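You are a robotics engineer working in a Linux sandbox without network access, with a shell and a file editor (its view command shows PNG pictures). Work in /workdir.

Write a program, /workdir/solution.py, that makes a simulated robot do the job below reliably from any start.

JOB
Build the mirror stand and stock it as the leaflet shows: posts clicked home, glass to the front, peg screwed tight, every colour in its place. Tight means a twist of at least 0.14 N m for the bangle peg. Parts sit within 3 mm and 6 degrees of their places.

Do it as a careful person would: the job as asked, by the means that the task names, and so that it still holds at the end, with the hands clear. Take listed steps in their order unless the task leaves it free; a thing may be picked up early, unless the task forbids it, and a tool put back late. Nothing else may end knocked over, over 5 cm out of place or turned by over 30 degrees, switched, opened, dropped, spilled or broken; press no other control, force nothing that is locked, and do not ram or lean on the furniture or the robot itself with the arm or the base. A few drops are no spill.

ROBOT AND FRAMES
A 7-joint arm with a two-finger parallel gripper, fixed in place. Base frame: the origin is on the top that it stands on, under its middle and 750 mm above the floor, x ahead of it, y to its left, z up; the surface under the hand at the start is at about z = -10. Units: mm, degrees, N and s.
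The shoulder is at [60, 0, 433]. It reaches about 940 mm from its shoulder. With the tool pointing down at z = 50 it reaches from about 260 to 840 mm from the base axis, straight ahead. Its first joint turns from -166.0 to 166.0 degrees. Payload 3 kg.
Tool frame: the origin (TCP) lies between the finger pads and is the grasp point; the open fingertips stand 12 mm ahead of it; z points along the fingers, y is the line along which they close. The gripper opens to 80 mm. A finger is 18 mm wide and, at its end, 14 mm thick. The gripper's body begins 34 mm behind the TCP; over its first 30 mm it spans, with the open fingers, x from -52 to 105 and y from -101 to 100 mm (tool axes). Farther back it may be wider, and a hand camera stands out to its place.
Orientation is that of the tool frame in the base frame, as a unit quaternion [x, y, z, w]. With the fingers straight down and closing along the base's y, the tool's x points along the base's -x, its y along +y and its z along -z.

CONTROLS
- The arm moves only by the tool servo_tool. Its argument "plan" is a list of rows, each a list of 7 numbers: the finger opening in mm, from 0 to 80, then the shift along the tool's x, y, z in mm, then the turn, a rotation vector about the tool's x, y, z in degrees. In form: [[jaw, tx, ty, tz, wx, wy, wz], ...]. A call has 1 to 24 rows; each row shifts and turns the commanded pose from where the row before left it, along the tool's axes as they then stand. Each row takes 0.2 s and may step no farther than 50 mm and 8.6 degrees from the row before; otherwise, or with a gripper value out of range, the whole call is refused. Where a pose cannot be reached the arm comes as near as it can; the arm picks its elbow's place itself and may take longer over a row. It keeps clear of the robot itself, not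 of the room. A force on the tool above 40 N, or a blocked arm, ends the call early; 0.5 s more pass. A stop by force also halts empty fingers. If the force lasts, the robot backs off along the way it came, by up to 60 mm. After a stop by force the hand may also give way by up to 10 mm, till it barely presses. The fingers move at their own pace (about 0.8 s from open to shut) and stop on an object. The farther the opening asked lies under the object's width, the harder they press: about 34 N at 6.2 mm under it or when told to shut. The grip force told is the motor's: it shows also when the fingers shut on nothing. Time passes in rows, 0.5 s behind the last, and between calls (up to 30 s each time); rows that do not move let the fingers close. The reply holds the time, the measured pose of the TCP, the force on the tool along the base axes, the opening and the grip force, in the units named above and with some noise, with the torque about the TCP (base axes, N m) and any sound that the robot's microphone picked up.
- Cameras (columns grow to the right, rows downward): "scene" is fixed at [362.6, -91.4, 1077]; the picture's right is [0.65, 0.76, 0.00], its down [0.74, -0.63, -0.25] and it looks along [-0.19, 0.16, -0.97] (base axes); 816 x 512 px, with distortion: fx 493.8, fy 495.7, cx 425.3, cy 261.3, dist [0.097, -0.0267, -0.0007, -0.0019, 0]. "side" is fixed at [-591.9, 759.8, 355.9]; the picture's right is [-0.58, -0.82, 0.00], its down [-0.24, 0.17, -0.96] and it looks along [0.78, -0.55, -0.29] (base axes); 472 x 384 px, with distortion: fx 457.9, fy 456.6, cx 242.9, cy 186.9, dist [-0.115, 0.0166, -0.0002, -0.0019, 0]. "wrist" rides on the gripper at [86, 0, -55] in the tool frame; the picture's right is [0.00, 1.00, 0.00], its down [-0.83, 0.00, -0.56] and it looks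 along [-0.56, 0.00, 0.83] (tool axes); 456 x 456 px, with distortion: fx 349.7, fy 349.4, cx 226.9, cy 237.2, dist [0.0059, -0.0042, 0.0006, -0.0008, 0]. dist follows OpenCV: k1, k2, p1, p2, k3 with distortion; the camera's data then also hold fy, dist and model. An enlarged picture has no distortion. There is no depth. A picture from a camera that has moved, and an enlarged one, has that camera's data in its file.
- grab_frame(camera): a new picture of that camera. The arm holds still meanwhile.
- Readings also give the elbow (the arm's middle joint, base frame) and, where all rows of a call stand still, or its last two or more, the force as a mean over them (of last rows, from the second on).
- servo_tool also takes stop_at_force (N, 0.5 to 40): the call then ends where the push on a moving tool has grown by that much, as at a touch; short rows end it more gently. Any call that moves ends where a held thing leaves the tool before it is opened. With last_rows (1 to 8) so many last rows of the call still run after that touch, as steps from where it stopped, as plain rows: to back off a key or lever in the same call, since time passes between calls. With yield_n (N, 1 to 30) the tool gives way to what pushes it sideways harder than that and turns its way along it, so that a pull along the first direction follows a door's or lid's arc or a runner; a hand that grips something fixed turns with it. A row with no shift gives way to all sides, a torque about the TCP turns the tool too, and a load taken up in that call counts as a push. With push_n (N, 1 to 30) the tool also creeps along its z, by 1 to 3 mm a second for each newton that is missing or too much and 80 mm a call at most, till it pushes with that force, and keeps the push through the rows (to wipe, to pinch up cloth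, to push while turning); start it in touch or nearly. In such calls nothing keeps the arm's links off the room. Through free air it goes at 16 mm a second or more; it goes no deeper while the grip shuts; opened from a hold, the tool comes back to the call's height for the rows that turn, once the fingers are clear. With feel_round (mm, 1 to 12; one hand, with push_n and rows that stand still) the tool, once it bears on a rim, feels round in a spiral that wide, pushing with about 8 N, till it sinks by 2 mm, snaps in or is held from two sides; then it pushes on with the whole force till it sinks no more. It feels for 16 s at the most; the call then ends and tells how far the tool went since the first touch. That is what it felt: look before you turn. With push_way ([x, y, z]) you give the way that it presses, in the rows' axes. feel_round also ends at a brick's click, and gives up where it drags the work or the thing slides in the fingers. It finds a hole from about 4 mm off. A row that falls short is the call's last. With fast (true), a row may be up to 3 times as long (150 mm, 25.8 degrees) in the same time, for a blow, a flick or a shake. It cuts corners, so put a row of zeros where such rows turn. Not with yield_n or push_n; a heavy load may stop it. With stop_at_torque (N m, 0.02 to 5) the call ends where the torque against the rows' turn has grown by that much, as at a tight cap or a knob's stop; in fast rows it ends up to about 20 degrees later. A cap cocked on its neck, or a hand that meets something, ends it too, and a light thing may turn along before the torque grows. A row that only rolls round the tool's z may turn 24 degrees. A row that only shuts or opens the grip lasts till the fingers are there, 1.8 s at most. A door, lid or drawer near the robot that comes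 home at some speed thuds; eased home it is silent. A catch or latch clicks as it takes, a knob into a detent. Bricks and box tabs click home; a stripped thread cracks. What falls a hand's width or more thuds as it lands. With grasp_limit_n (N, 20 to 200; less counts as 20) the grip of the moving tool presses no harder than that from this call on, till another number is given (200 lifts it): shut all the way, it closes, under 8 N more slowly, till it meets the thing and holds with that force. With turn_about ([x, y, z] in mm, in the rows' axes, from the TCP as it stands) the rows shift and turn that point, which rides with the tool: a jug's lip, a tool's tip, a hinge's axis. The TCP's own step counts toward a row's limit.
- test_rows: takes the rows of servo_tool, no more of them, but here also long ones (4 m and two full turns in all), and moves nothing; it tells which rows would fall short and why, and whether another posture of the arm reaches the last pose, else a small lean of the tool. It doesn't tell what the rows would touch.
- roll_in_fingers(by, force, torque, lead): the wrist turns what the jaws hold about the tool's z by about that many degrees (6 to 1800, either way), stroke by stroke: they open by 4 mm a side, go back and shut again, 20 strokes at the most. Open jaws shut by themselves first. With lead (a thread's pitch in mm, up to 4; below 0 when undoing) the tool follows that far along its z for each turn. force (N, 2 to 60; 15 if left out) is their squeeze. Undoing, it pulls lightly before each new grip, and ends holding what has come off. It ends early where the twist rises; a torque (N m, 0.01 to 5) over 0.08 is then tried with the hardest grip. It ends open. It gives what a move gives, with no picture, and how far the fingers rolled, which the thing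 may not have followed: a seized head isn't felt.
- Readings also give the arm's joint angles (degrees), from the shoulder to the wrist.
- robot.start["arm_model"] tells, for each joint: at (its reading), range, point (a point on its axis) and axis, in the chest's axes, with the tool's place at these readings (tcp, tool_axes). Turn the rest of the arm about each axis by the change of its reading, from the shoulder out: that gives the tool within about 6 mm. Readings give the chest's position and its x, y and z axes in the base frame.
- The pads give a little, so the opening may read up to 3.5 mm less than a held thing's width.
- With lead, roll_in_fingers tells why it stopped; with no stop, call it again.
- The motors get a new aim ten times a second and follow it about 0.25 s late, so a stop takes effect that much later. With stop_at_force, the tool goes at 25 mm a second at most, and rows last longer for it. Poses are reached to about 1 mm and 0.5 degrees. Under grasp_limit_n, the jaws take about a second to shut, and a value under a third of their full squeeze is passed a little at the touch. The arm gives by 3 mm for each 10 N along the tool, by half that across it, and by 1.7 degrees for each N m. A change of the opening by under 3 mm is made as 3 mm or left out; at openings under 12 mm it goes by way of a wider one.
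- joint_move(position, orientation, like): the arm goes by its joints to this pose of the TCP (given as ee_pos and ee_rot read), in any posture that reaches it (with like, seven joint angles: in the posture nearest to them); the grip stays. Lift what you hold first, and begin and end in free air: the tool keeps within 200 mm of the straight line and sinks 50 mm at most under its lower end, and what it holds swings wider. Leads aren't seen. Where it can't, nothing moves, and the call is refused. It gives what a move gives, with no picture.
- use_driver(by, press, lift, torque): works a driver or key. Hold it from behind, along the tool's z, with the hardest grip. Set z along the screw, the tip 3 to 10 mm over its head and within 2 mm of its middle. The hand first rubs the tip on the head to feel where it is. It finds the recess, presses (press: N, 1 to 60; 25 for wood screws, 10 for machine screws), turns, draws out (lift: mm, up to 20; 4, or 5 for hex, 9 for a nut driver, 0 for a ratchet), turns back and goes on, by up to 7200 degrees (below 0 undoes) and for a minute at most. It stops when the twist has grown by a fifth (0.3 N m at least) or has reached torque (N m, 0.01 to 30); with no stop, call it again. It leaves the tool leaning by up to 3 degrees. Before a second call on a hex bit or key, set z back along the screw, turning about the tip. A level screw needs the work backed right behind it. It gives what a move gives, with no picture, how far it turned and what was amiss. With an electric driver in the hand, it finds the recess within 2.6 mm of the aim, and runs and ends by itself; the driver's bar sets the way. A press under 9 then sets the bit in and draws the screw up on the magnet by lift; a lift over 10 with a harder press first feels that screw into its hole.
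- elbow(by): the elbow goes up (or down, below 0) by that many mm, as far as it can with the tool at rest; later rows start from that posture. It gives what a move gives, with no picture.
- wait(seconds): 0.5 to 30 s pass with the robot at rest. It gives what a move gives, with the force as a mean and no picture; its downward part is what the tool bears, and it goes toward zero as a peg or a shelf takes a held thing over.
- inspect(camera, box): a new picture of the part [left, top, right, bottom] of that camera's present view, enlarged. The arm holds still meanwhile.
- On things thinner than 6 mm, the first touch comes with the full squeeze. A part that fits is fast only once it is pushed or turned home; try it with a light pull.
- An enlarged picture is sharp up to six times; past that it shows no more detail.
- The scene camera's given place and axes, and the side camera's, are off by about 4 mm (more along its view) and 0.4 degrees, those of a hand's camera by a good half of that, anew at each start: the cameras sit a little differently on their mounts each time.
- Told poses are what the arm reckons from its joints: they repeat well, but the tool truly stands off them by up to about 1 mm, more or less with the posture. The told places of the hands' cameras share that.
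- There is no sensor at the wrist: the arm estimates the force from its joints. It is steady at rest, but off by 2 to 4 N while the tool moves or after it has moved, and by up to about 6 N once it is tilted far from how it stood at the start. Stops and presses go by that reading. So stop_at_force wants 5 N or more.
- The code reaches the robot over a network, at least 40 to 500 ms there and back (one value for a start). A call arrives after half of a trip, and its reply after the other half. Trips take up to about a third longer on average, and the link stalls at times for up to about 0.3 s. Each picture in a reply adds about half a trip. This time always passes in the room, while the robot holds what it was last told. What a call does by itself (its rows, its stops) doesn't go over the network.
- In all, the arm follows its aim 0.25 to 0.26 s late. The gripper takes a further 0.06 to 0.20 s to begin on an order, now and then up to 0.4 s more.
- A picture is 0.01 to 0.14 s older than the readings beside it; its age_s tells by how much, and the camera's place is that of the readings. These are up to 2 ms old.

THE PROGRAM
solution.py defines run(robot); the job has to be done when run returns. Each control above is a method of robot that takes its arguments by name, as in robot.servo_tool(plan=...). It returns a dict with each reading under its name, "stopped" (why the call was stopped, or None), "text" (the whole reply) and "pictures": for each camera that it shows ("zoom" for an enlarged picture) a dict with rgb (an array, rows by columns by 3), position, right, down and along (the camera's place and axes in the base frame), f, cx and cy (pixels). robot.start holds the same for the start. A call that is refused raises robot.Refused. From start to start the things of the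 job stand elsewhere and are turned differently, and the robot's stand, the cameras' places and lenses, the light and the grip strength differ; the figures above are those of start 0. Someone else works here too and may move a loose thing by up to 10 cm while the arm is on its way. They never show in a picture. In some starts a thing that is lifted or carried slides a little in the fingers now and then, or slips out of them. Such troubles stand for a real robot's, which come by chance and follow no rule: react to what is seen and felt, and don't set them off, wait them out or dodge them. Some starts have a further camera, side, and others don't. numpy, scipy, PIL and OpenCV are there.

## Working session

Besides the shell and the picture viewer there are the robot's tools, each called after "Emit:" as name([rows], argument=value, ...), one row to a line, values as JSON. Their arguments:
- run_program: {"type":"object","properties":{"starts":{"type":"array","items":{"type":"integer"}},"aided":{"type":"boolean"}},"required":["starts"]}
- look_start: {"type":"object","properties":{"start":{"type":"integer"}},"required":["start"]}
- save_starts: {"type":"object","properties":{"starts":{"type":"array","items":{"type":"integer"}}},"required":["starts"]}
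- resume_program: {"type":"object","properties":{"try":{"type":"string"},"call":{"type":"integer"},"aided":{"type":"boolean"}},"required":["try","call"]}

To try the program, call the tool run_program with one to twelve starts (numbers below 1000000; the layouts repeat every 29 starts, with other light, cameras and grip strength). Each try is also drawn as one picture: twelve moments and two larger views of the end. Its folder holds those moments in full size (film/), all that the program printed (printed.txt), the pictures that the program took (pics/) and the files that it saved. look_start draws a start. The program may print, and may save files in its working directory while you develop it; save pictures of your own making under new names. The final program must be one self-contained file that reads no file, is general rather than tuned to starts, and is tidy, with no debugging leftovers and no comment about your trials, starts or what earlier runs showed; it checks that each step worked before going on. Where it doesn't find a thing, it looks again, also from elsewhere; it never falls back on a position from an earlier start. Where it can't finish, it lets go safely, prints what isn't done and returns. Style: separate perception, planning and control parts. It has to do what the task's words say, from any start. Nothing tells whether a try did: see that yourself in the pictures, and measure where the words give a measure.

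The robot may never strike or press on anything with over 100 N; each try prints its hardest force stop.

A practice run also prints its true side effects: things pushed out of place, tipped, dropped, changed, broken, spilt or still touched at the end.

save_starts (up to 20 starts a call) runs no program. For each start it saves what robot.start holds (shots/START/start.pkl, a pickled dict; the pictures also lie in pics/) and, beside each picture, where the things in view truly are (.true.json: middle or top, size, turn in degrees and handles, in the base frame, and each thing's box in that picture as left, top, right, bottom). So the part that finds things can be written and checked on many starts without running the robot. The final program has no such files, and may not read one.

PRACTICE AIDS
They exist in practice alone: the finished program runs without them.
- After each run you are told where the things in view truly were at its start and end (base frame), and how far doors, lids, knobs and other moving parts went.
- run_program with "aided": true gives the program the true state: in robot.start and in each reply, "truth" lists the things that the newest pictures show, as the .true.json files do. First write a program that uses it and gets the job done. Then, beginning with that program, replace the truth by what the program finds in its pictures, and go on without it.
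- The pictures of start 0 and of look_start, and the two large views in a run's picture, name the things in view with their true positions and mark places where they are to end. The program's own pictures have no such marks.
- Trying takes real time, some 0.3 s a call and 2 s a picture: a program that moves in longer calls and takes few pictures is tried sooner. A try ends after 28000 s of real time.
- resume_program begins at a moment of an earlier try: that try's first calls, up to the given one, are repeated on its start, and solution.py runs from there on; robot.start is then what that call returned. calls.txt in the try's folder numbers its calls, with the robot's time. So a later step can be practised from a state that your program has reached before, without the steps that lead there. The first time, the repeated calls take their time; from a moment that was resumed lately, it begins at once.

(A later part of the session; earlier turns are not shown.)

```bash
cd /workdir/dev && wc -l parts/*.py && cat build.py && cat dev.py && cat cfg.json && cat dr.sh
```

```text
   274 parts/10_geom.py
   514 parts/20_kit.py
   417 parts/30_view.py
    49 parts/32_layout.py
   153 parts/34_finder.py
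   124 parts/50_plan.py
   439 parts/52_plan2.py
   197 parts/54_slide.py
   152 parts/60_control.py
   223 parts/62_eyes.py
   293 parts/64_hand.py
   114 parts/70_job.py
  2949 total
import glob,sys
src=''.join(open(f).read() for f in sorted(glob.glob('/workdir/dev/parts/*.py')))
open('/workdir/dev/sol.py','w').write(src+'\nnp.set_printoptions(precision=2,suppress=True,linewidth=200)\nVERBOSE=[1]\ndef log(*a):\n    if VERBOSE: print(*[round(float(x),2) if isinstance(x,(float,np.floating)) else x for x in a])\ndef keep(*a,**k): pass\n')
if len(sys.argv)>1:
    extra='' if sys.argv[1]=='final' else '\n\n'+''.join(open('/workdir/dev/'+a).read() for a in sys.argv[1:])
    open('/workdir/solution.py','w').write(src+extra)
# ---- dev only
import pickle,time,os,sys,json
np.set_printoptions(precision=2,suppress=True,linewidth=200)
CFG=json.load(open('/workdir/dev/cfg.json'))
KEPT=[];STATE={'n':0,'truth':[]};T0=time.time()
def log(*a): print(f"[{STATE['n']}]",*[round(float(x),2) if isinstance(x,(float,np.floating)) else x for x in a])
def plain(o):
    if isinstance(o,View): return dict(_v=1,told=o.told,tool=o.tool,joints=o.joints,T=o.T,f=o.f,centre=o.centre,png=cv2.imencode('.png',o.rgb.astype(np.uint8))[1],blinds=plain(o.blinds))
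    if isinstance(o,Boxes): return dict(_b=1,T=o.T,half=o.half)
    if isinstance(o,Shape): return dict(_s=1,rows=o.edges.rows,boxes=plain(o.boxes))
    if isinstance(o,World): return dict(_w=1,f={k:v for k,v in o.__dict__.items() if k!='parts'},p={n:{k:v for k,v in p.__dict__.items() if k!='kind'} for n,p in o.parts.items()})
    if isinstance(o,(list,tuple)): return [plain(x) for x in o]
    return copy.deepcopy(o)
def keep(tag,**k):
    with open('kept.pkl','ab') as f: pickle.dump(dict(tag=tag,n=STATE['n'],truth=STATE['truth'],**{a:plain(b) for a,b in k.items()}),f)
def mark(job):
    if STATE.get('last')==STATE['n'] and not STATE.get('end'): raise KeyboardInterrupt
    STATE['last']=STATE['n']
    log('MARK',round(time.time()-T0),'s');keep('mark',world=job.world,mount=job.arm.calibration.__dict__,jaw=job.arm.jaw)
_call=Arm.call
def call(self,control,**k):
    STATE['n']+=1
    try: r=_call(self,control,**k)
    except Setback as e: STATE['n']-=1;log('refused',np.array(k.get('like',[])),self.joints,str(e)[24:120]);raise
    with open('calls.pkl','ab') as f: pickle.dump((STATE['n'],control,k,{a:b for a,b in r.items() if a not in ('pictures','text')}),f)
    if r.get('truth') and 'job' in STATE:
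        STATE['truth']=r['truth'];f=STATE['job'].fitter;held=f.part.name.replace('first','grooved').replace('second','grooved') if f.part else None
        if 'ee_pos' in r:
          near=sorted([t for t in r['truth'] if t['name']==held],key=lambda t:norm(np.array(t['centre'])-r['ee_pos']))
          if near and norm(np.array(near[0]['centre'])-r['ee_pos'])<110:
            c=apply(inv(self.told),near[0]['centre']);o=STATE.get('inhand')
            if o is None or o[0]!=held: STATE['inhand']=(held,c)
            elif norm(c-o[1])>2.6 and self.jaw==0: log('TRUE SLIDE',held,c-o[1]);STATE['inhand']=(held,c)
          if not held: STATE['inhand']=None
          for t in r['truth']:
            if 'post' in t['name']: continue
            o=STATE.setdefault('where',{}).get(t['name']);STATE['where'][t['name']]=None if t['name']==held else t['centre']
            if o is not None and t['name']!=held and norm(np.array(o)-t['centre'])>4: log('TRUE MOVE',t['name'],o,t['centre'],t['tilt'],'tcp',r['ee_pos'])
          if held: STATE.setdefault('where',{})[held]=None
    extra={a:b for a,b in r.items() if not a.startswith('stopped in row') and a not in ('taken','stops so far','every row is in reach') and 'joints allow' not in a and 'times; it' not in a and a not in ('stopped','text','clock','ee_pos','ee_rot','force','mean force','torque','grip_width','grip_force','joint angles','elbow','truth','pictures','chest position','chest axes')}
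    if extra or (r['stopped'] and 'as much as' not in r['stopped']): log('  <',control,extra,r['stopped'] if r['stopped'] and 'as much as' not in r['stopped'] else '')
    return r
Arm.call=call
if CFG.get('aided'):
    SEEN={}
    _look=Arm.look
    def look(self,*a):
        v=_look(self,*a);SEEN.update({(t['name'],str(t['centre']) if 'post' in t['name'] else ''):t for t in STATE['truth']});return v
    Arm.look=look
    _survey=Scout.survey
    def survey(self): _survey(self);keep('truth',all=list(SEEN.values()));return True
    Scout.survey=survey
if 'run' in globals(): _run=run
else: _run=lambda robot: Job(robot).do()
_rec=Job.recover
def rec(self,s):
    _rec(self,s);STATE['sb']=STATE.get('sb',0)+(not isinstance(s,Moved))
    if STATE['sb']>=CFG.get('setbacks',4): raise KeyboardInterrupt
Job.recover=rec
_init=Job.__init__
def init(self,robot):
    _init(self,robot);STATE['job']=self
    if CFG.get('resume'):
        path,n=CFG['resume'];STATE['n']=n
        f=open(f'/workdir/runs/{path}/kept.pkl','rb')
        while True:
            d=pickle.load(f)
            if d['tag']=='mark' and d['n']==n: break
        self.world.__dict__.update(d['world']['f'])
        for k,v in d['world']['p'].items(): self.world.parts[k].__dict__.update(v)
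        for p in self.world.parts.values():
            if p.placed: p.T=self.world.seat(p).T
        self.arm.calibration.__dict__,self.arm.jaw=d['mount'],d['jaw']
        import glob
        self.arm.lenses={c:json.load(open(f'/workdir/runs/{CFG.get("first",path)}/pics/000_{c}.json'))|{'rgb':cv2.imread(f'/workdir/runs/{CFG.get("first",path)}/pics/000_{c}.png')} for c in ('wrist','scene')}
        Scout.survey=lambda self:True;self.world.room=self.world.room.copy()
Job.__init__=init
def run(robot):
    try: _run(robot)
    except (Setback,DeadEnd,KeyboardInterrupt) as e: print('ENDED',e)
    except Exception: import traceback;print('CRASH',traceback.format_exc())
    STATE['end']=1
    job=STATE['job'];mark(job)
    if job.world.board is not None: np.save('board.npy',job.world.board)
    print(' '*2600);print('open:',[n for n,p in job.world.parts.items() if not p.placed][:3],round(time.time()-T0),'s')
if CFG.get('script'): exec(open('/workdir/dev/'+CFG['script']).read())
{"aided":1,"setbacks":8}
cd /workdir/dev; python3 build.py; export OMP_NUM_THREADS=1 OPENBLAS_NUM_THREADS=1
echo "$@" | xargs -n ${N:-1} -P 2 python3 drop.py 2>&1
```

```bash
cd /workdir/dev && cat parts/70_job.py
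```

```text
# ======================================================================= the job


class Job:
    def __init__(self, robot):
        self.arm, self.world = Arm(robot), World()
        self.scout = Scout(self.arm, self.world)
        self.fitter = Fitter(self.arm, self.world, self.scout)
        self.slides = []  # the poses of the things that were slid, with their shifts
        self.uneasy = False  # whether something went wrong that may have upset the work
        self.doubts = 0  # how often in a row no plan was found
        self.pressed = set()  # the parts that have been pressed home in vain since they were last taken

    def work_on(self, parts):
        for part in parts:
            if self.world.depth_in_seat(part, part.T) and part.kind is PEG:
                return self.fitter.screw_home(part)
            if self.world.depth_in_seat(part, part.T) and part.kind is not BANGLE and part not in self.pressed:
                self.pressed.add(part)
                return self.fitter.press_home(part)
        plan = plan_step(self.world, parts)
        self.doubts = self.doubts + 1 if plan is None else 0
        if plan is None:
            for part in parts:
                part.lose()
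            raise (Setback if self.doubts < 3 else DeadEnd)(f"there is no way to move the {parts[0].name}")
        if isinstance(plan, Slide):
            log('== slide', plan.T[:3, 3], plan.by)
            return self.slides.append((plan.T, self.fitter.slide(plan)))
        take, give, seat, part = plan
        log('==', part.name, take.cost, give.cost, 'lean', take.grasp.lean, take.grasp.T[:3, 3], 'h', give.height, take.q, give.q)
        self.pressed.discard(part)
        self.fitter.pick(part, take)
        return self.fitter.put(give, seat)

    def open_parts(self, names):
        return [self.world.parts[name] for name in names if not self.world.parts[name].placed]

    def advance(self, names):
        """Does the next thing that a step needs; tells whether there was nothing left."""
        if self.uneasy:
            self.uneasy = False
            self.scout.inspect_work()
        self.scout.find_lost()
        parts = self.open_parts(names)
        if parts:
            mark(self)
            self.work_on(parts)
        return not parts

    def make_room(self):
        slide = plan_board_slide(self.world)
        if slide:
            self.fitter.slide(slide)
        return True

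    def put_trays_back(self):
        """Slides a tray back that was slid aside; tells whether none is left that can be."""
        for tray in (self.world.parts_tray, self.world.stock_tray):
            back = -sum((by for T, by in self.slides if T is tray), np.zeros(3))
            for by in np.outer((0.95, 0.8, 0.65, 0.5), back) if norm(back) > 25 else ():
                slide = Slide(tray, by)
                if slides_freely(self.world, slide) and plan_hand(self.world, slide):
                    self.slides.append((tray, self.fitter.slide(slide)))
                    return False
        return True

    def persist(self, tries, action, *arguments):
        """Repeats an action till it tells that it is through, recovering from setbacks."""
        for _ in range(tries):
            try:
                if action(*arguments):
                    return True
            except Setback as setback:
                print("Setback:", setback)
                self.recover(setback)
        return False

    def recover(self, setback):
        """Gets the hand empty, and keeps in mind where things went wrong."""
        fitter = self.fitter
        self.arm.set_jaw(self.arm.jaw)
        self.uneasy = not isinstance(setback, Moved) and len(self.open_parts(KINDS)) < len(KINDS)
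        if not fitter.has_dropped() and self.scout.target is not None and not isinstance(setback, Moved):
            self.world.mishaps.append(self.scout.target)
        if fitter.part is not None:
            fitter.set_down()

    def do(self):
        if not self.persist(3, self.scout.survey):
            raise DeadEnd("not all things on the table could be made out")
        self.persist(2, self.make_room)
        for _ in range(3):
            for names in STEPS:
                if not self.persist(10 + 5 * len(names), self.advance, names):
                    raise DeadEnd("a step does not work out")
            self.persist(6, self.put_trays_back)
            self.persist(3, self.scout.inspect_work)
            if not self.open_parts(KINDS):
                return


def run(robot):
    job = Job(robot)
    try:
        job.do()
    except DeadEnd as reason:
        print("Stopping:", reason)
        job.persist(6, job.put_trays_back)
        job.persist(3, job.scout.withdraw)
    left = [part.name for part in job.open_parts(KINDS)]
    print("Not done: " + ", ".join(left) if left else "The mirror stand is built and stocked.")
```

```bash
cd /workdir/dev && python3 build.py dev.py && time bash dr.sh 0 1 25 28 | cut -c1-220 | tail -30
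```

```text
1
0 lip8/l5
28
25 up:banpe bla10/l90
real	0m25.434s
user	0m47.741s
sys	0m0.871s
```

```bash
cd /workdir/dev && cat parts/64_hand.py parts/60_control.py
```

```text
TIGHT, SCREW_TWIST = 0.14, 0.33  # N m
PUSH, SCREW_GRIP = 12.0, 26.0  # N
RING = np.array([pose(yaw=a)[:3, 0] for a in (0, 180, 60, 240, 120, 300)])
PROBES = (np.vstack([(0, 0, 0), 1.3 * RING]),  # level offsets at which a seat is tried; x runs along the pads
          np.vstack([(0, 0, 0), 2.6 * RING[:2], 4.4 * RING[:2], 2.6 * RING[2:], 6.2 * RING[:2]]))


class Fitter:
    """Takes parts and fits them into their seats."""

    def __init__(self, arm, world, scout):
        self.arm, self.world, self.scout = arm, world, scout
        self.part = self.grasp = None  # the part in the hand and how it is held
        self.origin = None  # the seat that it was taken from

    def hold(self, part, grasp):
        self.part, self.grasp = part, grasp
        self.scout.load = Boxes() if part is None else part.kind.shape.boxes.at(inv(grasp.T))

    def travel_to(self, tool, station):
        self.scout.target = station.tool
        q = solve_joints(tool[None], station.q, 40)[0]
        if np.isnan(q).any():
            q = postures(tool, self.world.obstacles())[0][0]
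        if np.isnan(q).any():
            raise Setback("the arm does not reach there")
        self.scout.travel(q, [blend(tool, station.tool, t) for t in (0.33, 0.67, 1)])

    def has_dropped(self):
        """Whether the part has left the fingers; it then counts as lost below the hand."""
        if self.part is None or self.arm.width > min(self.grasp.width - 3, 6):
            return False
        print(f"The {self.part.name} has slipped out of the hand.")
        self.part.last_place = self.arm.tool[:3, 3]
        self.hold(None, None)
        self.arm.set_jaw(14)
        return True

    def check_grip(self):
        if self.has_dropped():
            raise Moved("the hand is empty")

    def reach_in(self, goal):
        """Brings the empty fingers to a pose, trying to either side where they land on a rim; tells whether they got there."""
        arm, back = self.arm, unit((self.arm.tool - goal)[:3, 3])
        arm.move(shifted(goal, 24 * back), step=5, stop_at_force=9)
        for aside in (0, 0, 0.9, -0.9, 1.8, -1.8):
            away = max(apart(arm.tool, goal)[0], 16)
            for distance in (away + 7, away + 4.5, away + 2):
                arm.move(shifted(goal @ pose(aside), distance * back))
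            blocked = arm.move(goal @ pose(aside), step=3, stop_at_force=9) and apart(arm.tool, goal)[0] > 2 + abs(aside)
            log('at grasp', blocked, (inv(goal) @ arm.tool)[:3, 3], rotvec(inv(goal) @ arm.tool))
            if not blocked:
                return True
        return False

    def pick(self, part, take):
        arm = self.arm
        self.travel_to(take.clear, take)
        arm.set_jaw(take.opening)
        planned = part.T
        if not self.scout.check(part):
            raise Moved(f"the {part.name} is not where it was")
        goal = part.kind.aligned(part.T, planned) @ take.grasp.T
        if max(np.divide(apart(goal, planned @ take.grasp.T), (3, 4))) > 1:
            raise Moved(f"the {part.name} has shifted")
        arm.move(shifted(goal, take.clear[:3, 3] - take.tool[:3, 3]))
        blocked = not self.reach_in(goal)
        if not blocked:
            arm.set_jaw(0)
            log('grip', arm.width, take.grasp.width, arm.reading['grip_force'], arm.force)
        if blocked or not -4.5 < arm.width - take.grasp.width < 3:
            arm.set_jaw(take.opening)
            arm.move(take.clear, step=12)
            part.lose()
            raise Setback(f"the fingers did not get hold of the {part.name}")
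        miss = inv(goal) @ arm.tool  # the closing fingers put right what is missed across them
        self.hold(part, Grasp(take.grasp.T @ twist([miss[0, 3], 0, miss[2, 3], 0, rotvec(miss)[1], 0]), take.grasp.width))
        self.origin, part.T, part.taken = present_seat(self.world, part, part.T), None, True
        arm.nudge((self.origin.entry + HOVER) * UP, step=10)
        self.check_grip()

    def look_at_held(self):
        """Takes the hold on the part from a look at it; tells whether it is still a firm one."""
        kind, held = self.part.kind, inv(self.grasp.T)
        view = self.arm.look(kind.shape.boxes.at(self.arm.tool @ held).corners(), 14)
        held, score = fit_in_hand(view, kind, held)
        log('held', score, (held @ self.grasp.T)[:3, 3], rotvec(held @ self.grasp.T))
        keep('held', view=view, name=self.part.name, T=held, T0=inv(self.grasp.T))
        swing = norm(rotvec(held @ self.grasp.T))
        if score > 0.3:
            self.hold(self.part, Grasp(inv(held), self.grasp.width))
        return score <= 0.3 or swing < 25

    def bring(self, give, seat):
        """Carries the held part over a seat and looks at both; gives the station and the tool's goal as they then are."""
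        world, part = self.world, self.part
        for _ in range(4):
            self.travel_to(raised(give.tool, seat.entry + HOVER - give.height), give)
            self.check_grip()
            if seat.final:
                self.scout.track_board(part)
                seat = world.seat(part)
            if not self.look_at_held() and seat.final:
                break
            goal = part.kind.aligned(seat.T, give.tool @ inv(self.grasp.T)) @ self.grasp.T
            if max(np.divide(apart(raised(goal, seat.entry + HOVER), self.arm.tool), (4, 2.5))) < 1:
                return give, goal
            give = plan_release(world, part, self.grasp, seat)
            if give is None:
                break
        raise Setback(f"the {part.name} cannot be put there as it is held")

    def sink(self, goal, height, step):
        """Pushes down toward a height over the goal for as long as the part gives; tells how high it ends."""
        before, above = np.inf, (self.arm.tool - goal)[2, 3]
        while above > height + 1 and above < before - 0.5:
            self.check_grip()
            stopped = self.arm.nudge((height - above) * UP, step=step, stop_at_force=PUSH)
            before, above = above, (self.arm.tool - goal)[2, 3]
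            log('sink', stopped, self.arm.tool[:3, 3] - goal[:3, 3], self.arm.force)
        return above

    def insert(self, goal, seat, height, offsets):
        """Brings the held part into its seat, trying round the aim where it lands on the rim; tells whether it went in."""
        arm, foot = self.arm, inv(self.grasp.T)[:3, 3]
        for offset in apply(pose(yaw=yaw_of(goal, 1) - 90), offsets):
            past = pose(yaw=-0.8 * np.sign(yaw_of(inv(goal) @ arm.tool)))  # the wrist stops short of small turns
            if arm.move(raised(goal, seat.entry + 8) @ past, stop_at_force=PUSH + 3):
                break
            arm.move(raised(goal, seat.entry + 6))
            lean = (goal - arm.tool)[:3, :3] @ foot * (1, 1, 0)
            arm.move(shifted(goal, offset + lean + (seat.entry + 3) * UP))
            log('above', arm.tool[:3, 3] - goal[:3, 3] - lean, rotvec(arm.tool @ inv(goal)), arm.force)
            inside = max(height, seat.entry - 7)
            if self.sink(goal, inside, 1.3) < max(inside + 1.5, seat.entry - 4):
                self.sink(goal, max(height, min(inside, 3)), 2.5)
                return True
        arm.move(raised(goal, seat.entry + HOVER))
        return False

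    def press(self, force):
        self.arm.nudge(-UP * (7 + 0.35 * force), step=0.8, stop_at_force=max(5.0, force - max(0, self.arm.force[2] - 2)))

    def put(self, give, seat):
        arm, part = self.arm, self.part
        for offsets in PROBES:
            give, goal = self.bring(give, seat)
            arm.sounds = ""
            if self.insert(goal, seat, give.height, offsets):
                break
        else:
            raise Setback(f"the {part.name} does not go into its place")
        if not give.height:
            self.press(seat.press)
            if part.kind is POST and seat.final and not arm.sounds:
                self.press(seat.press + 6)
            log('pressed', arm.tool[:3, 3] - goal[:3, 3], arm.force, arm.sounds)
        self.check_grip()
        fast = self.screw() if seat.threaded else part.kind is not POST or bool(arm.sounds)
        arm.set_jaw(give.opening, grasp_limit_n=200)
        part.T = goal @ inv(self.grasp.T)
        self.hold(None, None)
        arm.nudge(give.clear[:3, 3] - give.tool[:3, 3], step=12)
        if seat.final:
            self.confirm(part, fast)
        else:
            self.scout.check(part)

    def confirm(self, part, fast):
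        """Looks whether a part sits in its place; it is done if it has also been made fast."""
        self.scout.track_board(part)
        seat = self.world.seat(part)
        part.T = seat.T
        if not self.scout.check(part, None if part.kind is BANGLE else seat):
            raise Setback(f"the {part.name} is not in its place")
        off, angle = part.kind.misfit(part.T, seat.T)
        part.placed = fast and (seat.threaded or (off < (2.3 if part.kind is BANGLE else 3) and angle < 4))
        log('placed', part.name, part.placed, off, angle)
        if part.placed:
            part.T = seat.T

    def press_home(self, part):
        """Presses on a part that has entered its seat; it is done if its top is then where it belongs."""
        arm, seat = self.arm, self.world.seat(part)
        station = plan_press(self.world, apply(part.T, (0, 0, part.kind.height)))
        if station is not None:
            self.travel_to(station.clear, station)
            arm.set_jaw(0)
            arm.move(raised(station.tool, 3), step=4, stop_at_force=PUSH)
            home = raised(station.tool, (seat.T - part.T)[2, 3] - TIPTOE)
            self.sink(home, 1, 1.0)
            self.press(seat.press)
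            log('pressed home', (arm.tool - home)[2, 3])
            if abs(arm.tool - home)[2, 3] < 2.4:
                part.T, part.placed = seat.T, True
            arm.move(station.clear, step=12)

    def screw_home(self, part):
        """Takes hold of the peg where it stands on its stud and screws it tight."""
        arm, seat = self.arm, self.world.seat(part)
        station = min(giving_stations(self.world, part, seat, part.kind.grasps), key=lambda s: s.cost, default=None)
        if station is not None:
            self.travel_to(station.clear, station)
            arm.set_jaw(56)
            arm.move(raised(station.tool, 2), step=4, stop_at_force=PUSH)
            arm.set_jaw(0)
            fast = self.screw()
            arm.set_jaw(56, grasp_limit_n=200)
            arm.nudge(UP * BACK, step=12)
            self.confirm(part, fast)

    def shove(self, by):
        """Moves the hand on stroke by stroke, for as long as what it pushes gives way."""
        arm, start, way = self.arm, self.arm.tool, unit(by)
        for _ in range(3 + int(norm(by) / 24)):
            left = norm(by) - (arm.tool - start)[:3, 3] @ way
            if left < 1.5 or norm(arm.force) > 30:
                return
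            arm.nudge(min(left, 36) * way, step=1.6, stop_at_force=20)

    def heave(self, by):
        """Pushes a heavy thing in short strokes that rise, so that the fingers do not wedge it against the table."""
        arm, start, way = self.arm, self.arm.tool, unit(by)
        up = start[:3, 2] / start[2, 2]
        for _ in range(2 + int(norm(by) / 4)):
            arm.nudge(11 * way + 7 * up, step=1.4, stop_at_force=20)
            gone = (arm.tool - start)[:3, 3]
            if (gone - gone[2] * up) @ way > norm(by) - 3:
                return
            arm.nudge(-7 * way)
            arm.nudge(1.5 * way - (gone[2] + 0.5) * up, step=2.5, stop_at_force=9)

    def slide(self, slide):
        """Slides a thing along and looks where it is then; gives the shift that it made."""
        arm, station, before = self.arm, slide.station, slide.T[:3, 3].copy()
        self.travel_to(station.clear, station)
        arm.set_jaw(station.opening)
        if self.reach_in(station.tool):
            arm.set_jaw(station.opening if slide.play.any() else 0)
            (self.heave if slide.T is self.world.board else self.shove)(slide.play + slide.by)
            log('slid', (arm.tool - station.tool)[:3, 3], slide.by, slide.play, arm.force, arm.width)
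            self.world.slide(slide.T, slide.motion(norm((arm.tool - station.tool)[:3, 3] - slide.play) / norm(slide.by)))
            arm.set_jaw(station.opening)
            arm.nudge(-0.7 * slide.play)
        else:
            self.world.mishaps.append(station.tool)
        arm.nudge(station.clear[:3, 3] - station.tool[:3, 3], step=12)
        if slide.T is self.world.board:
            self.scout.find_board()
        else:
            self.scout.review(self.scout.look_over(slide.T[:3, 3]))
        return slide.T[:3, 3] - before

    def set_down(self):
        """Gets the hand empty: the part goes back to where it was, or to another free place."""
        world, part = self.world, self.part
        for seat in [self.origin] + resting_places(world, part, self.origin.T):
            give = plan_release(world, part, self.grasp, seat)
            try:
                if give is not None:
                    self.put(give, seat)
            except Setback as setback:
                print("Setback:", setback)
            if self.part is None:
                return
        self.arm.nudge(UP * (world.table - self.arm.tool[2, 3]), step=3, stop_at_force=8)
        self.arm.set_jaw(np.clip(self.arm.width + 7, 14, 80), grasp_limit_n=200)
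        self.hold(None, None)
        self.arm.nudge(UP * BACK, step=12)

    def screw(self):
        """Turns the peg stroke by stroke; tells whether the twist, as it falls away when the fingers open, got enough."""
        arm = self.arm
        start, turned = arm.tool, 0.0
        low, high = roll_range(start, arm.joints, self.world.obstacles())
        log('range', low, high)
        while turned < 360 * (STUD_TURNS + 3) and high > low:
            begin = yaw_of(inv(start) @ arm.tool)
            end = start @ pose(z=STUD_PITCH * min((turned + high - begin) / 360, STUD_TURNS), yaw=high)
            if arm.move(end, stop_at_torque=SCREW_TWIST, grasp_limit_n=SCREW_GRIP):
                arm.move(arm.tool @ pose(yaw=1.5))
            turned += yaw_of(inv(start) @ arm.tool) - begin
            twisting = arm.reading["torque"][2]
            arm.set_jaw(52)
            log('stroke', turned, twisting, twisting - arm.reading["torque"][2], arm.tool[:3, 3] - start[:3, 3])
            if twisting - arm.reading["torque"][2] > 1.5 * TIGHT:
                return True
            arm.move(end @ pose(yaw=low - high))
            arm.set_jaw(0)
        return False


# ======================================================================= control


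class Setback(Exception):
    """A step did not work out; the job may try it again."""


class Moved(Setback):
    """A thing is not where the plan has it."""


class DeadEnd(Exception):
    """The job cannot go on."""


class Arm:
    """The robot's controls in terms of poses, with its latest readings."""

    def __init__(self, robot):
        self.robot, self.reading = robot, robot.start
        self.lenses = robot.start["pictures"]
        self.jaw = 80.0
        self.calibration, self.cast = Calibration(), None
        self.sounds = ""
        self.aim = self.told  # the commanded pose, from which the rows go on

    def call(self, control, **arguments):
        try:
            reply = getattr(self.robot, control)(**arguments)
        except self.robot.Refused as refusal:
            raise Setback(f"{control} was refused: {refusal}") from refusal
        if "ee_pos" in reply:
            self.reading = reply
        self.sounds += str(reply.get("heard", ""))
        return reply

    @property
    def told(self):
        T = pose(*self.reading["ee_pos"])
        T[:3, :3] = Rotation.from_quat(self.reading["ee_rot"]).as_matrix()
        return T

    @property
    def tool(self):
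        return self.calibration.correction(self.joints) @ self.told

    @property
    def joints(self):
        return np.array(self.reading["joint angles"], float)

    @property
    def width(self):
        return self.reading["grip_width"]

    @property
    def force(self):
        return np.array(self.reading.get("mean force", self.reading["force"]), float)

    def rows(self, poses):
        steps = [inv(a) @ b for a, b in zip(poses, poses[1:])]
        return [[float(v) for v in (self.jaw, *S[:3, 3], *rotvec(S))] for S in steps]

    def reaches(self, poses):
        """Whether the tool can be led through the poses from the present posture."""
        some = np.array(poses)[np.linspace(0, len(poses) - 1, min(len(poses), 24)).astype(int)]
        some = inv(self.calibration.correction(self.joints)) @ some
        reply = self.call("test_rows", plan=self.rows([self.aim, *some]))
        return "row" not in str(reply.get("would fall short", ""))

    def move(self, *poses, step=40.0, settle=0, **options):
        """Moves the tool in straight lines, after some rows at rest; tells whether something stopped it."""
        points = [self.aim] * (1 + settle)
        for goal in inv(self.calibration.correction(self.joints)) @ np.array(poses):
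            n = 1 + int(max(np.divide(apart(points[-1], goal), (step, 8.0))))
            points += [blend(points[-1], goal, k / n) for k in range(1, n + 1)]
        for k in range(0, len(points) - 1, 24):
            part = points[k:k + 25]
            stopped = self.call("servo_tool", plan=self.rows(part), **options)["stopped"]
            self.aim = part[-1]
            if stopped:
                passed = [blend(a, b, t) for a, b in zip(part, part[1:]) for t in np.linspace(0, 1, 200 // len(part))]
                self.aim = min(passed, key=lambda T: np.hypot(*apart(T, self.told)))
            if "measured" in str(stopped) or max(np.divide(apart(self.aim, self.told), (5.0, 1.5))) > 1:
                log('offset', self.told[:3, 3] - self.aim[:3, 3], rotvec(inv(self.aim) @ self.told))
                self.aim = self.told
            self.aim = shifted(self.aim, (self.told - self.aim)[:3, 3] / 2)  # half of a miss is taken to be lasting
            if stopped:
                return True
        return False

    def nudge(self, by, **options):
        return self.move(shifted(self.calibration.correction(self.joints) @ self.aim, by), **options)

    def set_jaw(self, opening, **options):
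        self.jaw = float(opening)
        self.call("servo_tool", plan=[[self.jaw, 0, 0, 0, 0, 0, 0]] * 3, **options)

    def take_posture(self, q):
        """Goes to a posture by the joints; tells whether the robot agreed to."""
        T = arm_frames(q)[0, 7]
        try:
            reply = self.call("joint_move", position=T[:3, 3].tolist(),
                              orientation=Rotation.from_matrix(T[:3, :3]).as_quat().tolist(), like=q.tolist())
        except Setback:
            return False
        self.aim = self.told
        if reply["stopped"]:
            raise Setback("the arm was stopped on its way")
        return True

    def swing(self, path):
        """Goes along a straight joint path by the joints, in shorter swings where the robot refuses."""
        if self.take_posture(path[-1]):
            return
        if len(path) < 3:
            self.follow(path)
        else:
            self.swing(path[:len(path) // 2 + 1])
            self.swing(path[len(path) // 2:])

    def follow(self, path):
        """Leads the tool along a joint path, slowly if it holds something."""
        tools = arm_frames(path + self.calibration.bias)[:, 7]
        marks, step = [0], 44 if self.jaw else 20
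        for k in range(1, len(path) - 1):
            if max(np.divide(apart(tools[marks[-1]], tools[k + 1]), (step, 8))) > 1:
                marks.append(k)
        if self.move(*tools[marks[1:] + [-1]], step=step + 4.0):
            raise Setback("the arm was stopped on its way")

    def look(self, points, margin=8.0):
        """An enlarged wrist picture of some points and a margin round them."""
        lens = self.lenses["wrist"]
        size = lens["rgb"].shape[0]
        p = apply(inv(self.tool @ self.calibration.camera), points)
        depth = np.maximum(p[:, 2:], 20)
        uv, pad = (lens["cx"], lens["cy"]) + lens["f"] * p[:, :2] / depth, lens["f"] * margin / depth
        low, high = np.clip((uv - pad).min(0), 0, size), np.clip((uv + pad).max(0), 0, size)
        side = int(np.clip((high - low).max(), size / 5, size))
        left, top = (int(v) for v in np.clip((low + high - side) / 2, 0, size - side))
        reply = self.call("inspect", camera="wrist", box=[left, top, left + side, top + side])
        view = View(reply["pictures"]["zoom"], self.joints, self.cast)
        self.calibration.place(view)
        view.blinds = finger_boxes(self.width).grown(0.5).at(view.tool) + STAND + TRUNK
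        return view

    def overview(self, camera):
        """A camera's whole view."""
        height, width = self.lenses[camera]["rgb"].shape[:2]
        return View(self.call("inspect", camera=camera, box=[0, 0, width, height])["pictures"]["zoom"])
```

Emit:
run_program(starts=[0,13,20,22,4,8,100,101,102,103,104,105], aided=true)

```text
start 0: the program ran to its end; ended at 1360 s after 672 calls; force stops 0; side effects: none; picture: runs/046_start0/film.png
truly, at the start (base frame, mm): mirror middle [65.0, 486.0, 58.0], turned -62.0 degrees; top rail middle [-98.0, 400.0, 10.0], turned -62.0 degrees; bangle middle [523.0, -55.0, 4.0], turned -51.0 degrees; lipstick rack middle [325.0, -93.0, 10.0], turned -51.0 degrees; brush holder middle [227.0, -199.0, 13.0], turned 37.0 degrees; red lipstick middle [441.0, -16.0, 32.0], turned -85.0 degrees; pink lipstick middle [436.0, 123.0, 26.0], turned 117.0 degrees; orange lipstick middle [354.0, 2.0, 32.0], turned 160.0 degrees; purple lipstick middle [384.0, -65.0, 32.0], turned -104.0 degrees; teal nail polish middle [392.0, 19.0, 29.0], turned -51.0 degrees; yellow nail polish middle [431.0, -129.0, 29.0], turned 7.0 degrees; black powder brush middle [442.0, 60.0, 58.0], turned -51.0 degrees; white blusher brush middle [477.0, 18.0, 58.0], turned -51.0 degrees; grooved post middle [-52.0, 492.0, 70.0], turned -62.0 degrees; grooved post middle [-23.0, 440.0, 70.0], turned -62.0 degrees; bangle peg middle [9.0, 378.0, 22.0], turned 118.0 degrees
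truly, at the end (base frame, mm): mirror middle [295.0, 253.0, 74.0], turned -51.0 degrees; top rail middle [295.0, 253.0, 143.0], turned 129.0 degrees; bangle middle [311.0, 106.0, 20.0], turned 138.0 degrees; lipstick rack middle [205.0, 222.0, 14.0], turned -51.0 degrees; brush holder middle [151.0, 311.0, 23.0], turned 128.0 degrees; red lipstick middle [174.0, 261.0, 40.0], turned 39.0 degrees; pink lipstick middle [195.0, 235.0, 40.0], turned -51.0 degrees; orange lipstick middle [215.0, 209.0, 40.0], turned -141.0 degrees; purple lipstick middle [235.0, 183.0, 40.0], turned -141.0 degrees; teal nail polish middle [254.0, 141.0, 33.0], turned -14.0 degrees; yellow nail polish middle [291.0, 170.0, 33.0], turned -61.0 degrees; black powder brush middle [167.0, 323.0, 66.0], turned 54.0 degrees; white blusher brush middle [135.0, 299.0, 66.0], turned -112.0 degrees; grooved post middle [241.0, 322.0, 74.0], turned -51.0 degrees; grooved post middle [350.0, 184.0, 74.0], turned -51.0 degrees; bangle peg middle [311.0, 106.0, 38.0], turned 158.0 degrees
                                                                                                                                                                                                                                                                                                                                                                                                                                                                                                                                                                                                                                                                                                                                                                                                                                                                                                                                                                                                                                                                                                                                                                                                                                                                                                                                                                              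                                                                                                                                                                                                                                                                                                                                                                                                                                                                                                                                                                                                                                                                                                                                                                                                                                                                                                                                                                                                                                                                                                                                                                                                     
open: [] 1251 s

start 13: the program ran to its end; ended at 1257 s after 646 calls; force stops 0; side effects: none; picture: runs/046_start13/film.png
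truly, at the start (base frame, mm): mirror middle [366.0, 102.0, 66.0], turned -85.0 degrees; top rail middle [182.0, 87.0, 18.0], turned -85.0 degrees; bangle middle [350.0, -603.0, 12.0], turned -91.0 degrees; lipstick rack middle [35.0, -411.0, 12.0], turned 51.0 degrees; brush holder middle [61.0, -608.0, 20.0], turned -145.0 degrees; red lipstick middle [236.0, -535.0, 40.0], turned -91.0 degrees; pink lipstick middle [239.0, -445.0, 40.0], turned -91.0 degrees; orange lipstick middle [262.0, -594.0, 40.0], turned 54.0 degrees; purple lipstick middle [238.0, -490.0, 40.0], turned -91.0 degrees; teal nail polish middle [298.0, -462.0, 37.0], turned -91.0 degrees; yellow nail polish middle [297.0, -522.0, 37.0], turned -91.0 degrees; black powder brush middle [363.0, -464.0, 65.0], turned -91.0 degrees; white blusher brush middle [362.0, -519.0, 65.0], turned -91.0 degrees; grooved post middle [262.0, 154.0, 78.0], turned -85.0 degrees; grooved post middle [267.0, 94.0, 78.0], turned -85.0 degrees; bangle peg middle [272.0, 24.0, 30.0], turned 95.0 degrees
truly, at the end (base frame, mm): mirror middle [355.0, -224.0, 82.0], turned -91.0 degrees; top rail middle [355.0, -224.0, 151.0], turned 89.0 degrees; bangle middle [272.0, -347.0, 28.0], turned 102.0 degrees; lipstick rack middle [266.0, -190.0, 22.0], turned 88.0 degrees; brush holder middle [281.0, -87.0, 30.0], turned 89.0 degrees; red lipstick middle [267.0, -141.0, 48.0], turned -2.0 degrees; pink lipstick middle [267.0, -173.0, 48.0], turned -92.0 degrees; orange lipstick middle [265.0, -206.0, 48.0], turned -1.0 degrees; purple lipstick middle [265.0, -239.0, 48.0], turned -91.0 degrees; teal nail polish middle [251.0, -283.0, 41.0], turned -18.0 degrees; yellow nail polish middle [298.0, -284.0, 41.0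], turned -137.0 degrees; black powder brush middle [301.0, -88.0, 73.0], turned -92.0 degrees; white blusher brush middle [260.0, -87.0, 73.0], turned -57.0 degrees; grooved post middle [353.0, -311.0, 82.0], turned -91.0 degrees; grooved post middle [357.0, -135.0, 82.0], turned -91.0 degrees; bangle peg middle [272.0, -346.0, 46.0], turned 140.0 degrees
                                                                                                                                                                                                                                                                                                                                                                                                                                                                                                                                                                                                                                                                                                                                                                                                                                                                                                                                                                                                                                                                                                                                                                                                                                                                                                                                                                                                                                                                                                                                                                                                                                                                                                                                                                                                                                                                                                                                                                                                                                                                                                                         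                                                                                                                                                                                                                                                                                                                                                                                                                                                          
open: [] 1343 s

start 20: the program ran to its end; ended at 1856 s after 1041 calls; force stops 0; side effects: none; picture: runs/046_start20/film.png
truly, at the start (base frame, mm): mirror middle [78.0, 432.0, 65.0], turned -45.0 degrees; top rail middle [-52.0, 300.0, 17.0], turned -45.0 degrees; bangle middle [595.0, -76.0, 11.0], turned -44.0 degrees; lipstick rack middle [404.0, -137.0, 17.0], turned -44.0 degrees; brush holder middle [498.0, -198.0, 26.0], turned -44.0 degrees; red lipstick middle [387.0, -59.0, 39.0], turned -88.0 degrees; pink lipstick middle [555.0, -155.0, 39.0], turned -173.0 degrees; orange lipstick middle [478.0, -274.0, 33.0], turned 148.0 degrees; purple lipstick middle [543.0, -112.0, 39.0], turned -72.0 degrees; teal nail polish middle [456.0, -18.0, 36.0], turned -44.0 degrees; yellow nail polish middle [499.0, -60.0, 36.0], turned -44.0 degrees; black powder brush middle [497.0, 95.0, 8.0], turned -111.0 degrees; white blusher brush middle [541.0, -10.0, 65.0], turned -44.0 degrees; grooved post middle [-35.0, 403.0, 77.0], turned -45.0 degrees; grooved post middle [8.0, 361.0, 77.0], turned -45.0 degrees; bangle peg middle [49.0, 296.0, 23.0], turned -18.0 degrees
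truly, at the end (base frame, mm): mirror middle [338.0, 195.0, 81.0], turned -51.0 degrees; top rail middle [338.0, 195.0, 150.0], turned 129.0 degrees; bangle middle [354.0, 48.0, 27.0], turned 60.0 degrees; lipstick rack middle [248.0, 163.0, 21.0], turned -51.0 degrees; brush holder middle [194.0, 252.0, 30.0], turned 129.0 degrees; red lipstick middle [217.0, 202.0, 47.0], turned -51.0 degrees; pink lipstick middle [238.0, 176.0, 47.0], turned 128.0 degrees; orange lipstick middle [259.0, 150.0, 47.0], turned -141.0 degrees; purple lipstick middle [279.0, 124.0, 47.0], turned -141.0 degrees; teal nail polish middle [297.0, 83.0, 40.0], turned -107.0 degrees; yellow nail polish middle [334.0, 112.0, 40.0], turned -106.0 degrees; black powder brush middle [210.0, 264.0, 73.0], turned 5.0 degrees; white blusher brush middle [179.0, 239.0, 73.0], turned 67.0 degrees; grooved post middle [394.0, 126.0, 81.0], turned -51.0 degrees; grooved post middle [283.0, 264.0, 81.0], turned -51.0 degrees; bangle peg middle [354.0, 47.0, 45.0], turned 96.0 degrees
                                                                                                                                                                                                                                                                                                                                                                                                                                                                                                                                                                                                                                                                                                                                                                                                                                                                                                                                                                                                                                                                                                                                                                                                                                                                                                                                                                                   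                                                                                                                                                                                                                                                                                                                                                                                                                                                                                                                                                                                                                                                                                                                                                                                                                                                                                                                                                                                                                                                                                                                                                                                                
open: [] 1816 s

start 22: the program ran to its end; ended at 1486 s after 795 calls; force stops 0; side effects: none; picture: runs/046_start22/film.png
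truly, at the start (base frame, mm): mirror middle [363.0, -34.0, 60.0], turned -95.0 degrees; top rail middle [178.0, -17.0, 12.0], turned -95.0 degrees; bangle middle [320.0, -741.0, 6.0], turned -99.0 degrees; lipstick rack middle [62.0, -575.0, 6.0], turned 33.0 degrees; brush holder middle [165.0, -732.0, 21.0], turned -99.0 degrees; red lipstick middle [246.0, -745.0, 34.0], turned 9.0 degrees; pink lipstick middle [230.0, -570.0, 34.0], turned -99.0 degrees; orange lipstick middle [401.0, -659.0, 28.0], turned -99.0 degrees; purple lipstick middle [223.0, -615.0, 34.0], turned -99.0 degrees; teal nail polish middle [292.0, -605.0, 31.0], turned 35.0 degrees; yellow nail polish middle [278.0, -653.0, 31.0], turned -99.0 degrees; black powder brush middle [385.0, -579.0, 10.0], turned 50.0 degrees; white blusher brush middle [343.0, -658.0, 60.0], turned -99.0 degrees; grooved post middle [268.0, 35.0, 72.0], turned -95.0 degrees; grooved post middle [263.0, -25.0, 72.0], turned -95.0 degrees; bangle peg middle [257.0, -95.0, 24.0], turned 85.0 degrees
truly, at the end (base frame, mm): mirror middle [353.0, -339.0, 76.0], turned -94.0 degrees; top rail middle [353.0, -340.0, 145.0], turned 85.0 degrees; bangle middle [264.0, -458.0, 22.0], turned 62.0 degrees; lipstick rack middle [266.0, -301.0, 16.0], turned 85.0 degrees; brush holder middle [287.0, -199.0, 25.0], turned -94.0 degrees; red lipstick middle [269.0, -252.0, 42.0], turned -95.0 degrees; pink lipstick middle [267.0, -284.0, 42.0], turned 175.0 degrees; orange lipstick middle [264.0, -318.0, 42.0], turned -95.0 degrees; purple lipstick middle [262.0, -350.0, 42.0], turned 176.0 degrees; teal nail polish middle [246.0, -393.0, 35.0], turned 137.0 degrees; yellow nail polish middle [293.0, -398.0, 35.0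], turned -101.0 degrees; black powder brush middle [307.0, -200.0, 68.0], turned 98.0 degrees; white blusher brush middle [267.0, -198.0, 68.0], turned -60.0 degrees; grooved post middle [360.0, -252.0, 76.0], turned -94.0 degrees; grooved post middle [346.0, -428.0, 76.0], turned 85.0 degrees; bangle peg middle [264.0, -458.0, 40.0], turned 35.0 degrees
                                                                                                                                                                                                                                                                                                                                                                                                                                                                                                                                                                                                                                                                                                                                                                                                                                                                                                                                                                                                                                                                                                                                                                                                                                                                                                                                                                                                                                                                                                                                                                                                                                                                                                                                                                                                                                                                                                                                                                                                                                                                                                                          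                                                                                                                                                                                                                                                                                                                                                                                                                                                         
open: [] 1479 s

start 4: the program ran to its end; ended at 1285 s after 683 calls; force stops 0; side effects: none; picture: runs/046_start4/film.png
truly, at the start (base frame, mm): mirror middle [24.0, 460.0, 64.0], turned -42.0 degrees; top rail middle [-101.0, 323.0, 16.0], turned -42.0 degrees; bangle middle [571.0, -2.0, 10.0], turned -39.0 degrees; lipstick rack middle [281.0, -133.0, 10.0], turned -26.0 degrees; brush holder middle [469.0, -128.0, 24.0], turned -105.0 degrees; red lipstick middle [511.0, -87.0, 38.0], turned 93.0 degrees; pink lipstick middle [378.0, 6.0, 38.0], turned -39.0 degrees; orange lipstick middle [514.0, -40.0, 38.0], turned -39.0 degrees; purple lipstick middle [410.0, -33.0, 38.0], turned 26.0 degrees; teal nail polish middle [427.0, 44.0, 35.0], turned -39.0 degrees; yellow nail polish middle [474.0, 6.0, 35.0], turned -39.0 degrees; black powder brush middle [471.0, 159.0, 7.0], turned -119.0 degrees; white blusher brush middle [511.0, 59.0, 63.0], turned -39.0 degrees; grooved post middle [-88.0, 427.0, 76.0], turned -42.0 degrees; grooved post middle [-44.0, 386.0, 76.0], turned -42.0 degrees; bangle peg middle [8.0, 339.0, 28.0], turned 138.0 degrees
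truly, at the end (base frame, mm): mirror middle [281.0, 245.0, 80.0], turned -39.0 degrees; top rail middle [282.0, 245.0, 149.0], turned 141.0 degrees; bangle middle [329.0, 105.0, 26.0], turned 72.0 degrees; lipstick rack middle [200.0, 195.0, 20.0], turned -39.0 degrees; brush holder middle [128.0, 271.0, 28.0], turned 141.0 degrees; red lipstick middle [161.0, 226.0, 46.0], turned -129.0 degrees; pink lipstick middle [187.0, 206.0, 46.0], turned -39.0 degrees; orange lipstick middle [213.0, 185.0, 46.0], turned -129.0 degrees; purple lipstick middle [238.0, 164.0, 46.0], turned -39.0 degrees; teal nail polish middle [265.0, 127.0, 39.0], turned -2.0 degrees; yellow nail polish middle [295.0, 164.0, 39.0], turned -92.0 degrees; black powder brush middle [140.0, 287.0, 71.0], turned 18.0 degrees; white blusher brush middle [115.0, 255.0, 71.0], turned 78.0 degrees; grooved post middle [213.0, 301.0, 80.0], turned -39.0 degrees; grooved post middle [350.0, 191.0, 80.0], turned -39.0 degrees; bangle peg middle [329.0, 105.0, 47.0], turned -99.0 degrees
                                                                                                                                                                                                                                                                                                                                                                                                                                                                                                                                                                                                                                                                                                                                                                                                                                                                                                                                                                                                                                                                                                                                                                                                                                                                                                                                                                                 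                                                                                                                                                                                                                                                                                                                                                                                                                                                                                                                                                                                                                                                                                                                                                                                                                                                                                                                                                                                                                                                                                                                                                                                                  
open: [] 1375 s

start 8: the program ran to its end; ended at 1374 s after 760 calls; force stops 0; side effects: none; picture: runs/046_start8/film.png
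truly, at the start (base frame, mm): mirror middle [335.0, 342.0, 68.0], turned -94.0 degrees; top rail middle [151.0, 357.0, 20.0], turned -94.0 degrees; bangle middle [352.0, -373.0, 14.0], turned 86.0 degrees; lipstick rack middle [226.0, -307.0, 20.0], turned -86.0 degrees; brush holder middle [104.0, -355.0, 22.0], turned 141.0 degrees; red lipstick middle [420.0, -422.0, 42.0], turned 82.0 degrees; pink lipstick middle [308.0, -298.0, 42.0], turned 32.0 degrees; orange lipstick middle [280.0, -421.0, 42.0], turned -146.0 degrees; purple lipstick middle [422.0, -348.0, 42.0], turned -4.0 degrees; teal nail polish middle [344.0, -253.0, 39.0], turned -86.0 degrees; yellow nail polish middle [349.0, -313.0, 39.0], turned -86.0 degrees; black powder brush middle [409.0, -248.0, 67.0], turned -86.0 degrees; white blusher brush middle [413.0, -303.0, 67.0], turned -86.0 degrees; grooved post middle [240.0, 410.0, 80.0], turned -94.0 degrees; grooved post middle [235.0, 350.0, 80.0], turned -94.0 degrees; bangle peg middle [245.0, 269.0, 26.0], turned -113.0 degrees
truly, at the end (base frame, mm): mirror middle [404.0, -3.0, 84.0], turned -88.0 degrees; top rail middle [404.0, -4.0, 153.0], turned 92.0 degrees; bangle middle [329.0, -132.0, 30.0], turned -123.0 degrees; lipstick rack middle [313.0, 25.0, 24.0], turned -88.0 degrees; brush holder middle [323.0, 128.0, 32.0], turned -88.0 degrees; red lipstick middle [312.0, 74.0, 50.0], turned 2.0 degrees; pink lipstick middle [312.0, 41.0, 50.0], turned 2.0 degrees; orange lipstick middle [314.0, 8.0, 50.0], turned -88.0 degrees; purple lipstick middle [315.0, -25.0, 50.0], turned 92.0 degrees; teal nail polish middle [304.0, -69.0, 43.0], turned -23.0 degrees; yellow nail polish middle [351.0, -67.0, 43.0], turned -143.0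 degrees; black powder brush middle [343.0, 129.0, 75.0], turned 109.0 degrees; white blusher brush middle [303.0, 127.0, 75.0], turned 81.0 degrees; grooved post middle [401.0, 85.0, 84.0], turned -88.0 degrees; grooved post middle [408.0, -91.0, 84.0], turned -88.0 degrees; bangle peg middle [329.0, -131.0, 48.0], turned -134.0 degrees
                                                                                                                                                                                                                                                                                                                                                                                                                                                                                                                                                                                                                                                                                                                                                                                                                                                                                                                                                                                                                                                                                                                                                                                                                                                                                                                                                                                                                                                                                                                                                                                                                                                                                                                                                                                                                                                                                                                                                                                                                                                                                                                                            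                                                                                                                                                                                                                                                                                                                                                                                                                                       
open: [] 1400 s

start 100: the program ran to its end; ended at 1124 s after 632 calls; force stops 0; side effects: none; picture: runs/046_start100/film.png
truly, at the start (base frame, mm): mirror middle [364.0, 2.0, 63.0], turned -85.0 degrees; top rail middle [179.0, -13.0, 15.0], turned -85.0 degrees; bangle middle [347.0, -703.0, 9.0], turned -91.0 degrees; lipstick rack middle [33.0, -511.0, 9.0], turned 51.0 degrees; brush holder middle [58.0, -708.0, 17.0], turned -145.0 degrees; red lipstick middle [234.0, -635.0, 37.0], turned -91.0 degrees; pink lipstick middle [236.0, -545.0, 37.0], turned -91.0 degrees; orange lipstick middle [259.0, -694.0, 37.0], turned 54.0 degrees; purple lipstick middle [235.0, -590.0, 37.0], turned -91.0 degrees; teal nail polish middle [296.0, -562.0, 34.0], turned -91.0 degrees; yellow nail polish middle [294.0, -622.0, 34.0], turned -91.0 degrees; black powder brush middle [361.0, -563.0, 62.0], turned -91.0 degrees; white blusher brush middle [359.0, -618.0, 62.0], turned -91.0 degrees; grooved post middle [259.0, 54.0, 75.0], turned -85.0 degrees; grooved post middle [264.0, -6.0, 75.0], turned -85.0 degrees; bangle peg middle [270.0, -76.0, 27.0], turned 95.0 degrees
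truly, at the end (base frame, mm): mirror middle [351.0, -323.0, 79.0], turned -92.0 degrees; top rail middle [351.0, -323.0, 148.0], turned 88.0 degrees; bangle middle [267.0, -445.0, 25.0], turned -79.0 degrees; lipstick rack middle [262.0, -289.0, 19.0], turned 88.0 degrees; brush holder middle [278.0, -187.0, 27.0], turned -92.0 degrees; red lipstick middle [264.0, -239.0, 45.0], turned -2.0 degrees; pink lipstick middle [263.0, -272.0, 45.0], turned -92.0 degrees; orange lipstick middle [262.0, -305.0, 45.0], turned 88.0 degrees; purple lipstick middle [261.0, -338.0, 45.0], turned -91.0 degrees; teal nail polish middle [247.0, -382.0, 38.0], turned -20.0 degrees; yellow nail polish middle [295.0, -384.0, 38.0], turned -94.0 degrees; black powder brush middle [298.0, -187.0, 70.0], turned -62.0 degrees; white blusher brush middle [258.0, -186.0, 70.0], turned -76.0 degrees; grooved post middle [349.0, -411.0, 79.0], turned -92.0 degrees; grooved post middle [354.0, -236.0, 79.0], turned 88.0 degrees; bangle peg middle [268.0, -446.0, 43.0], turned 168.0 degrees
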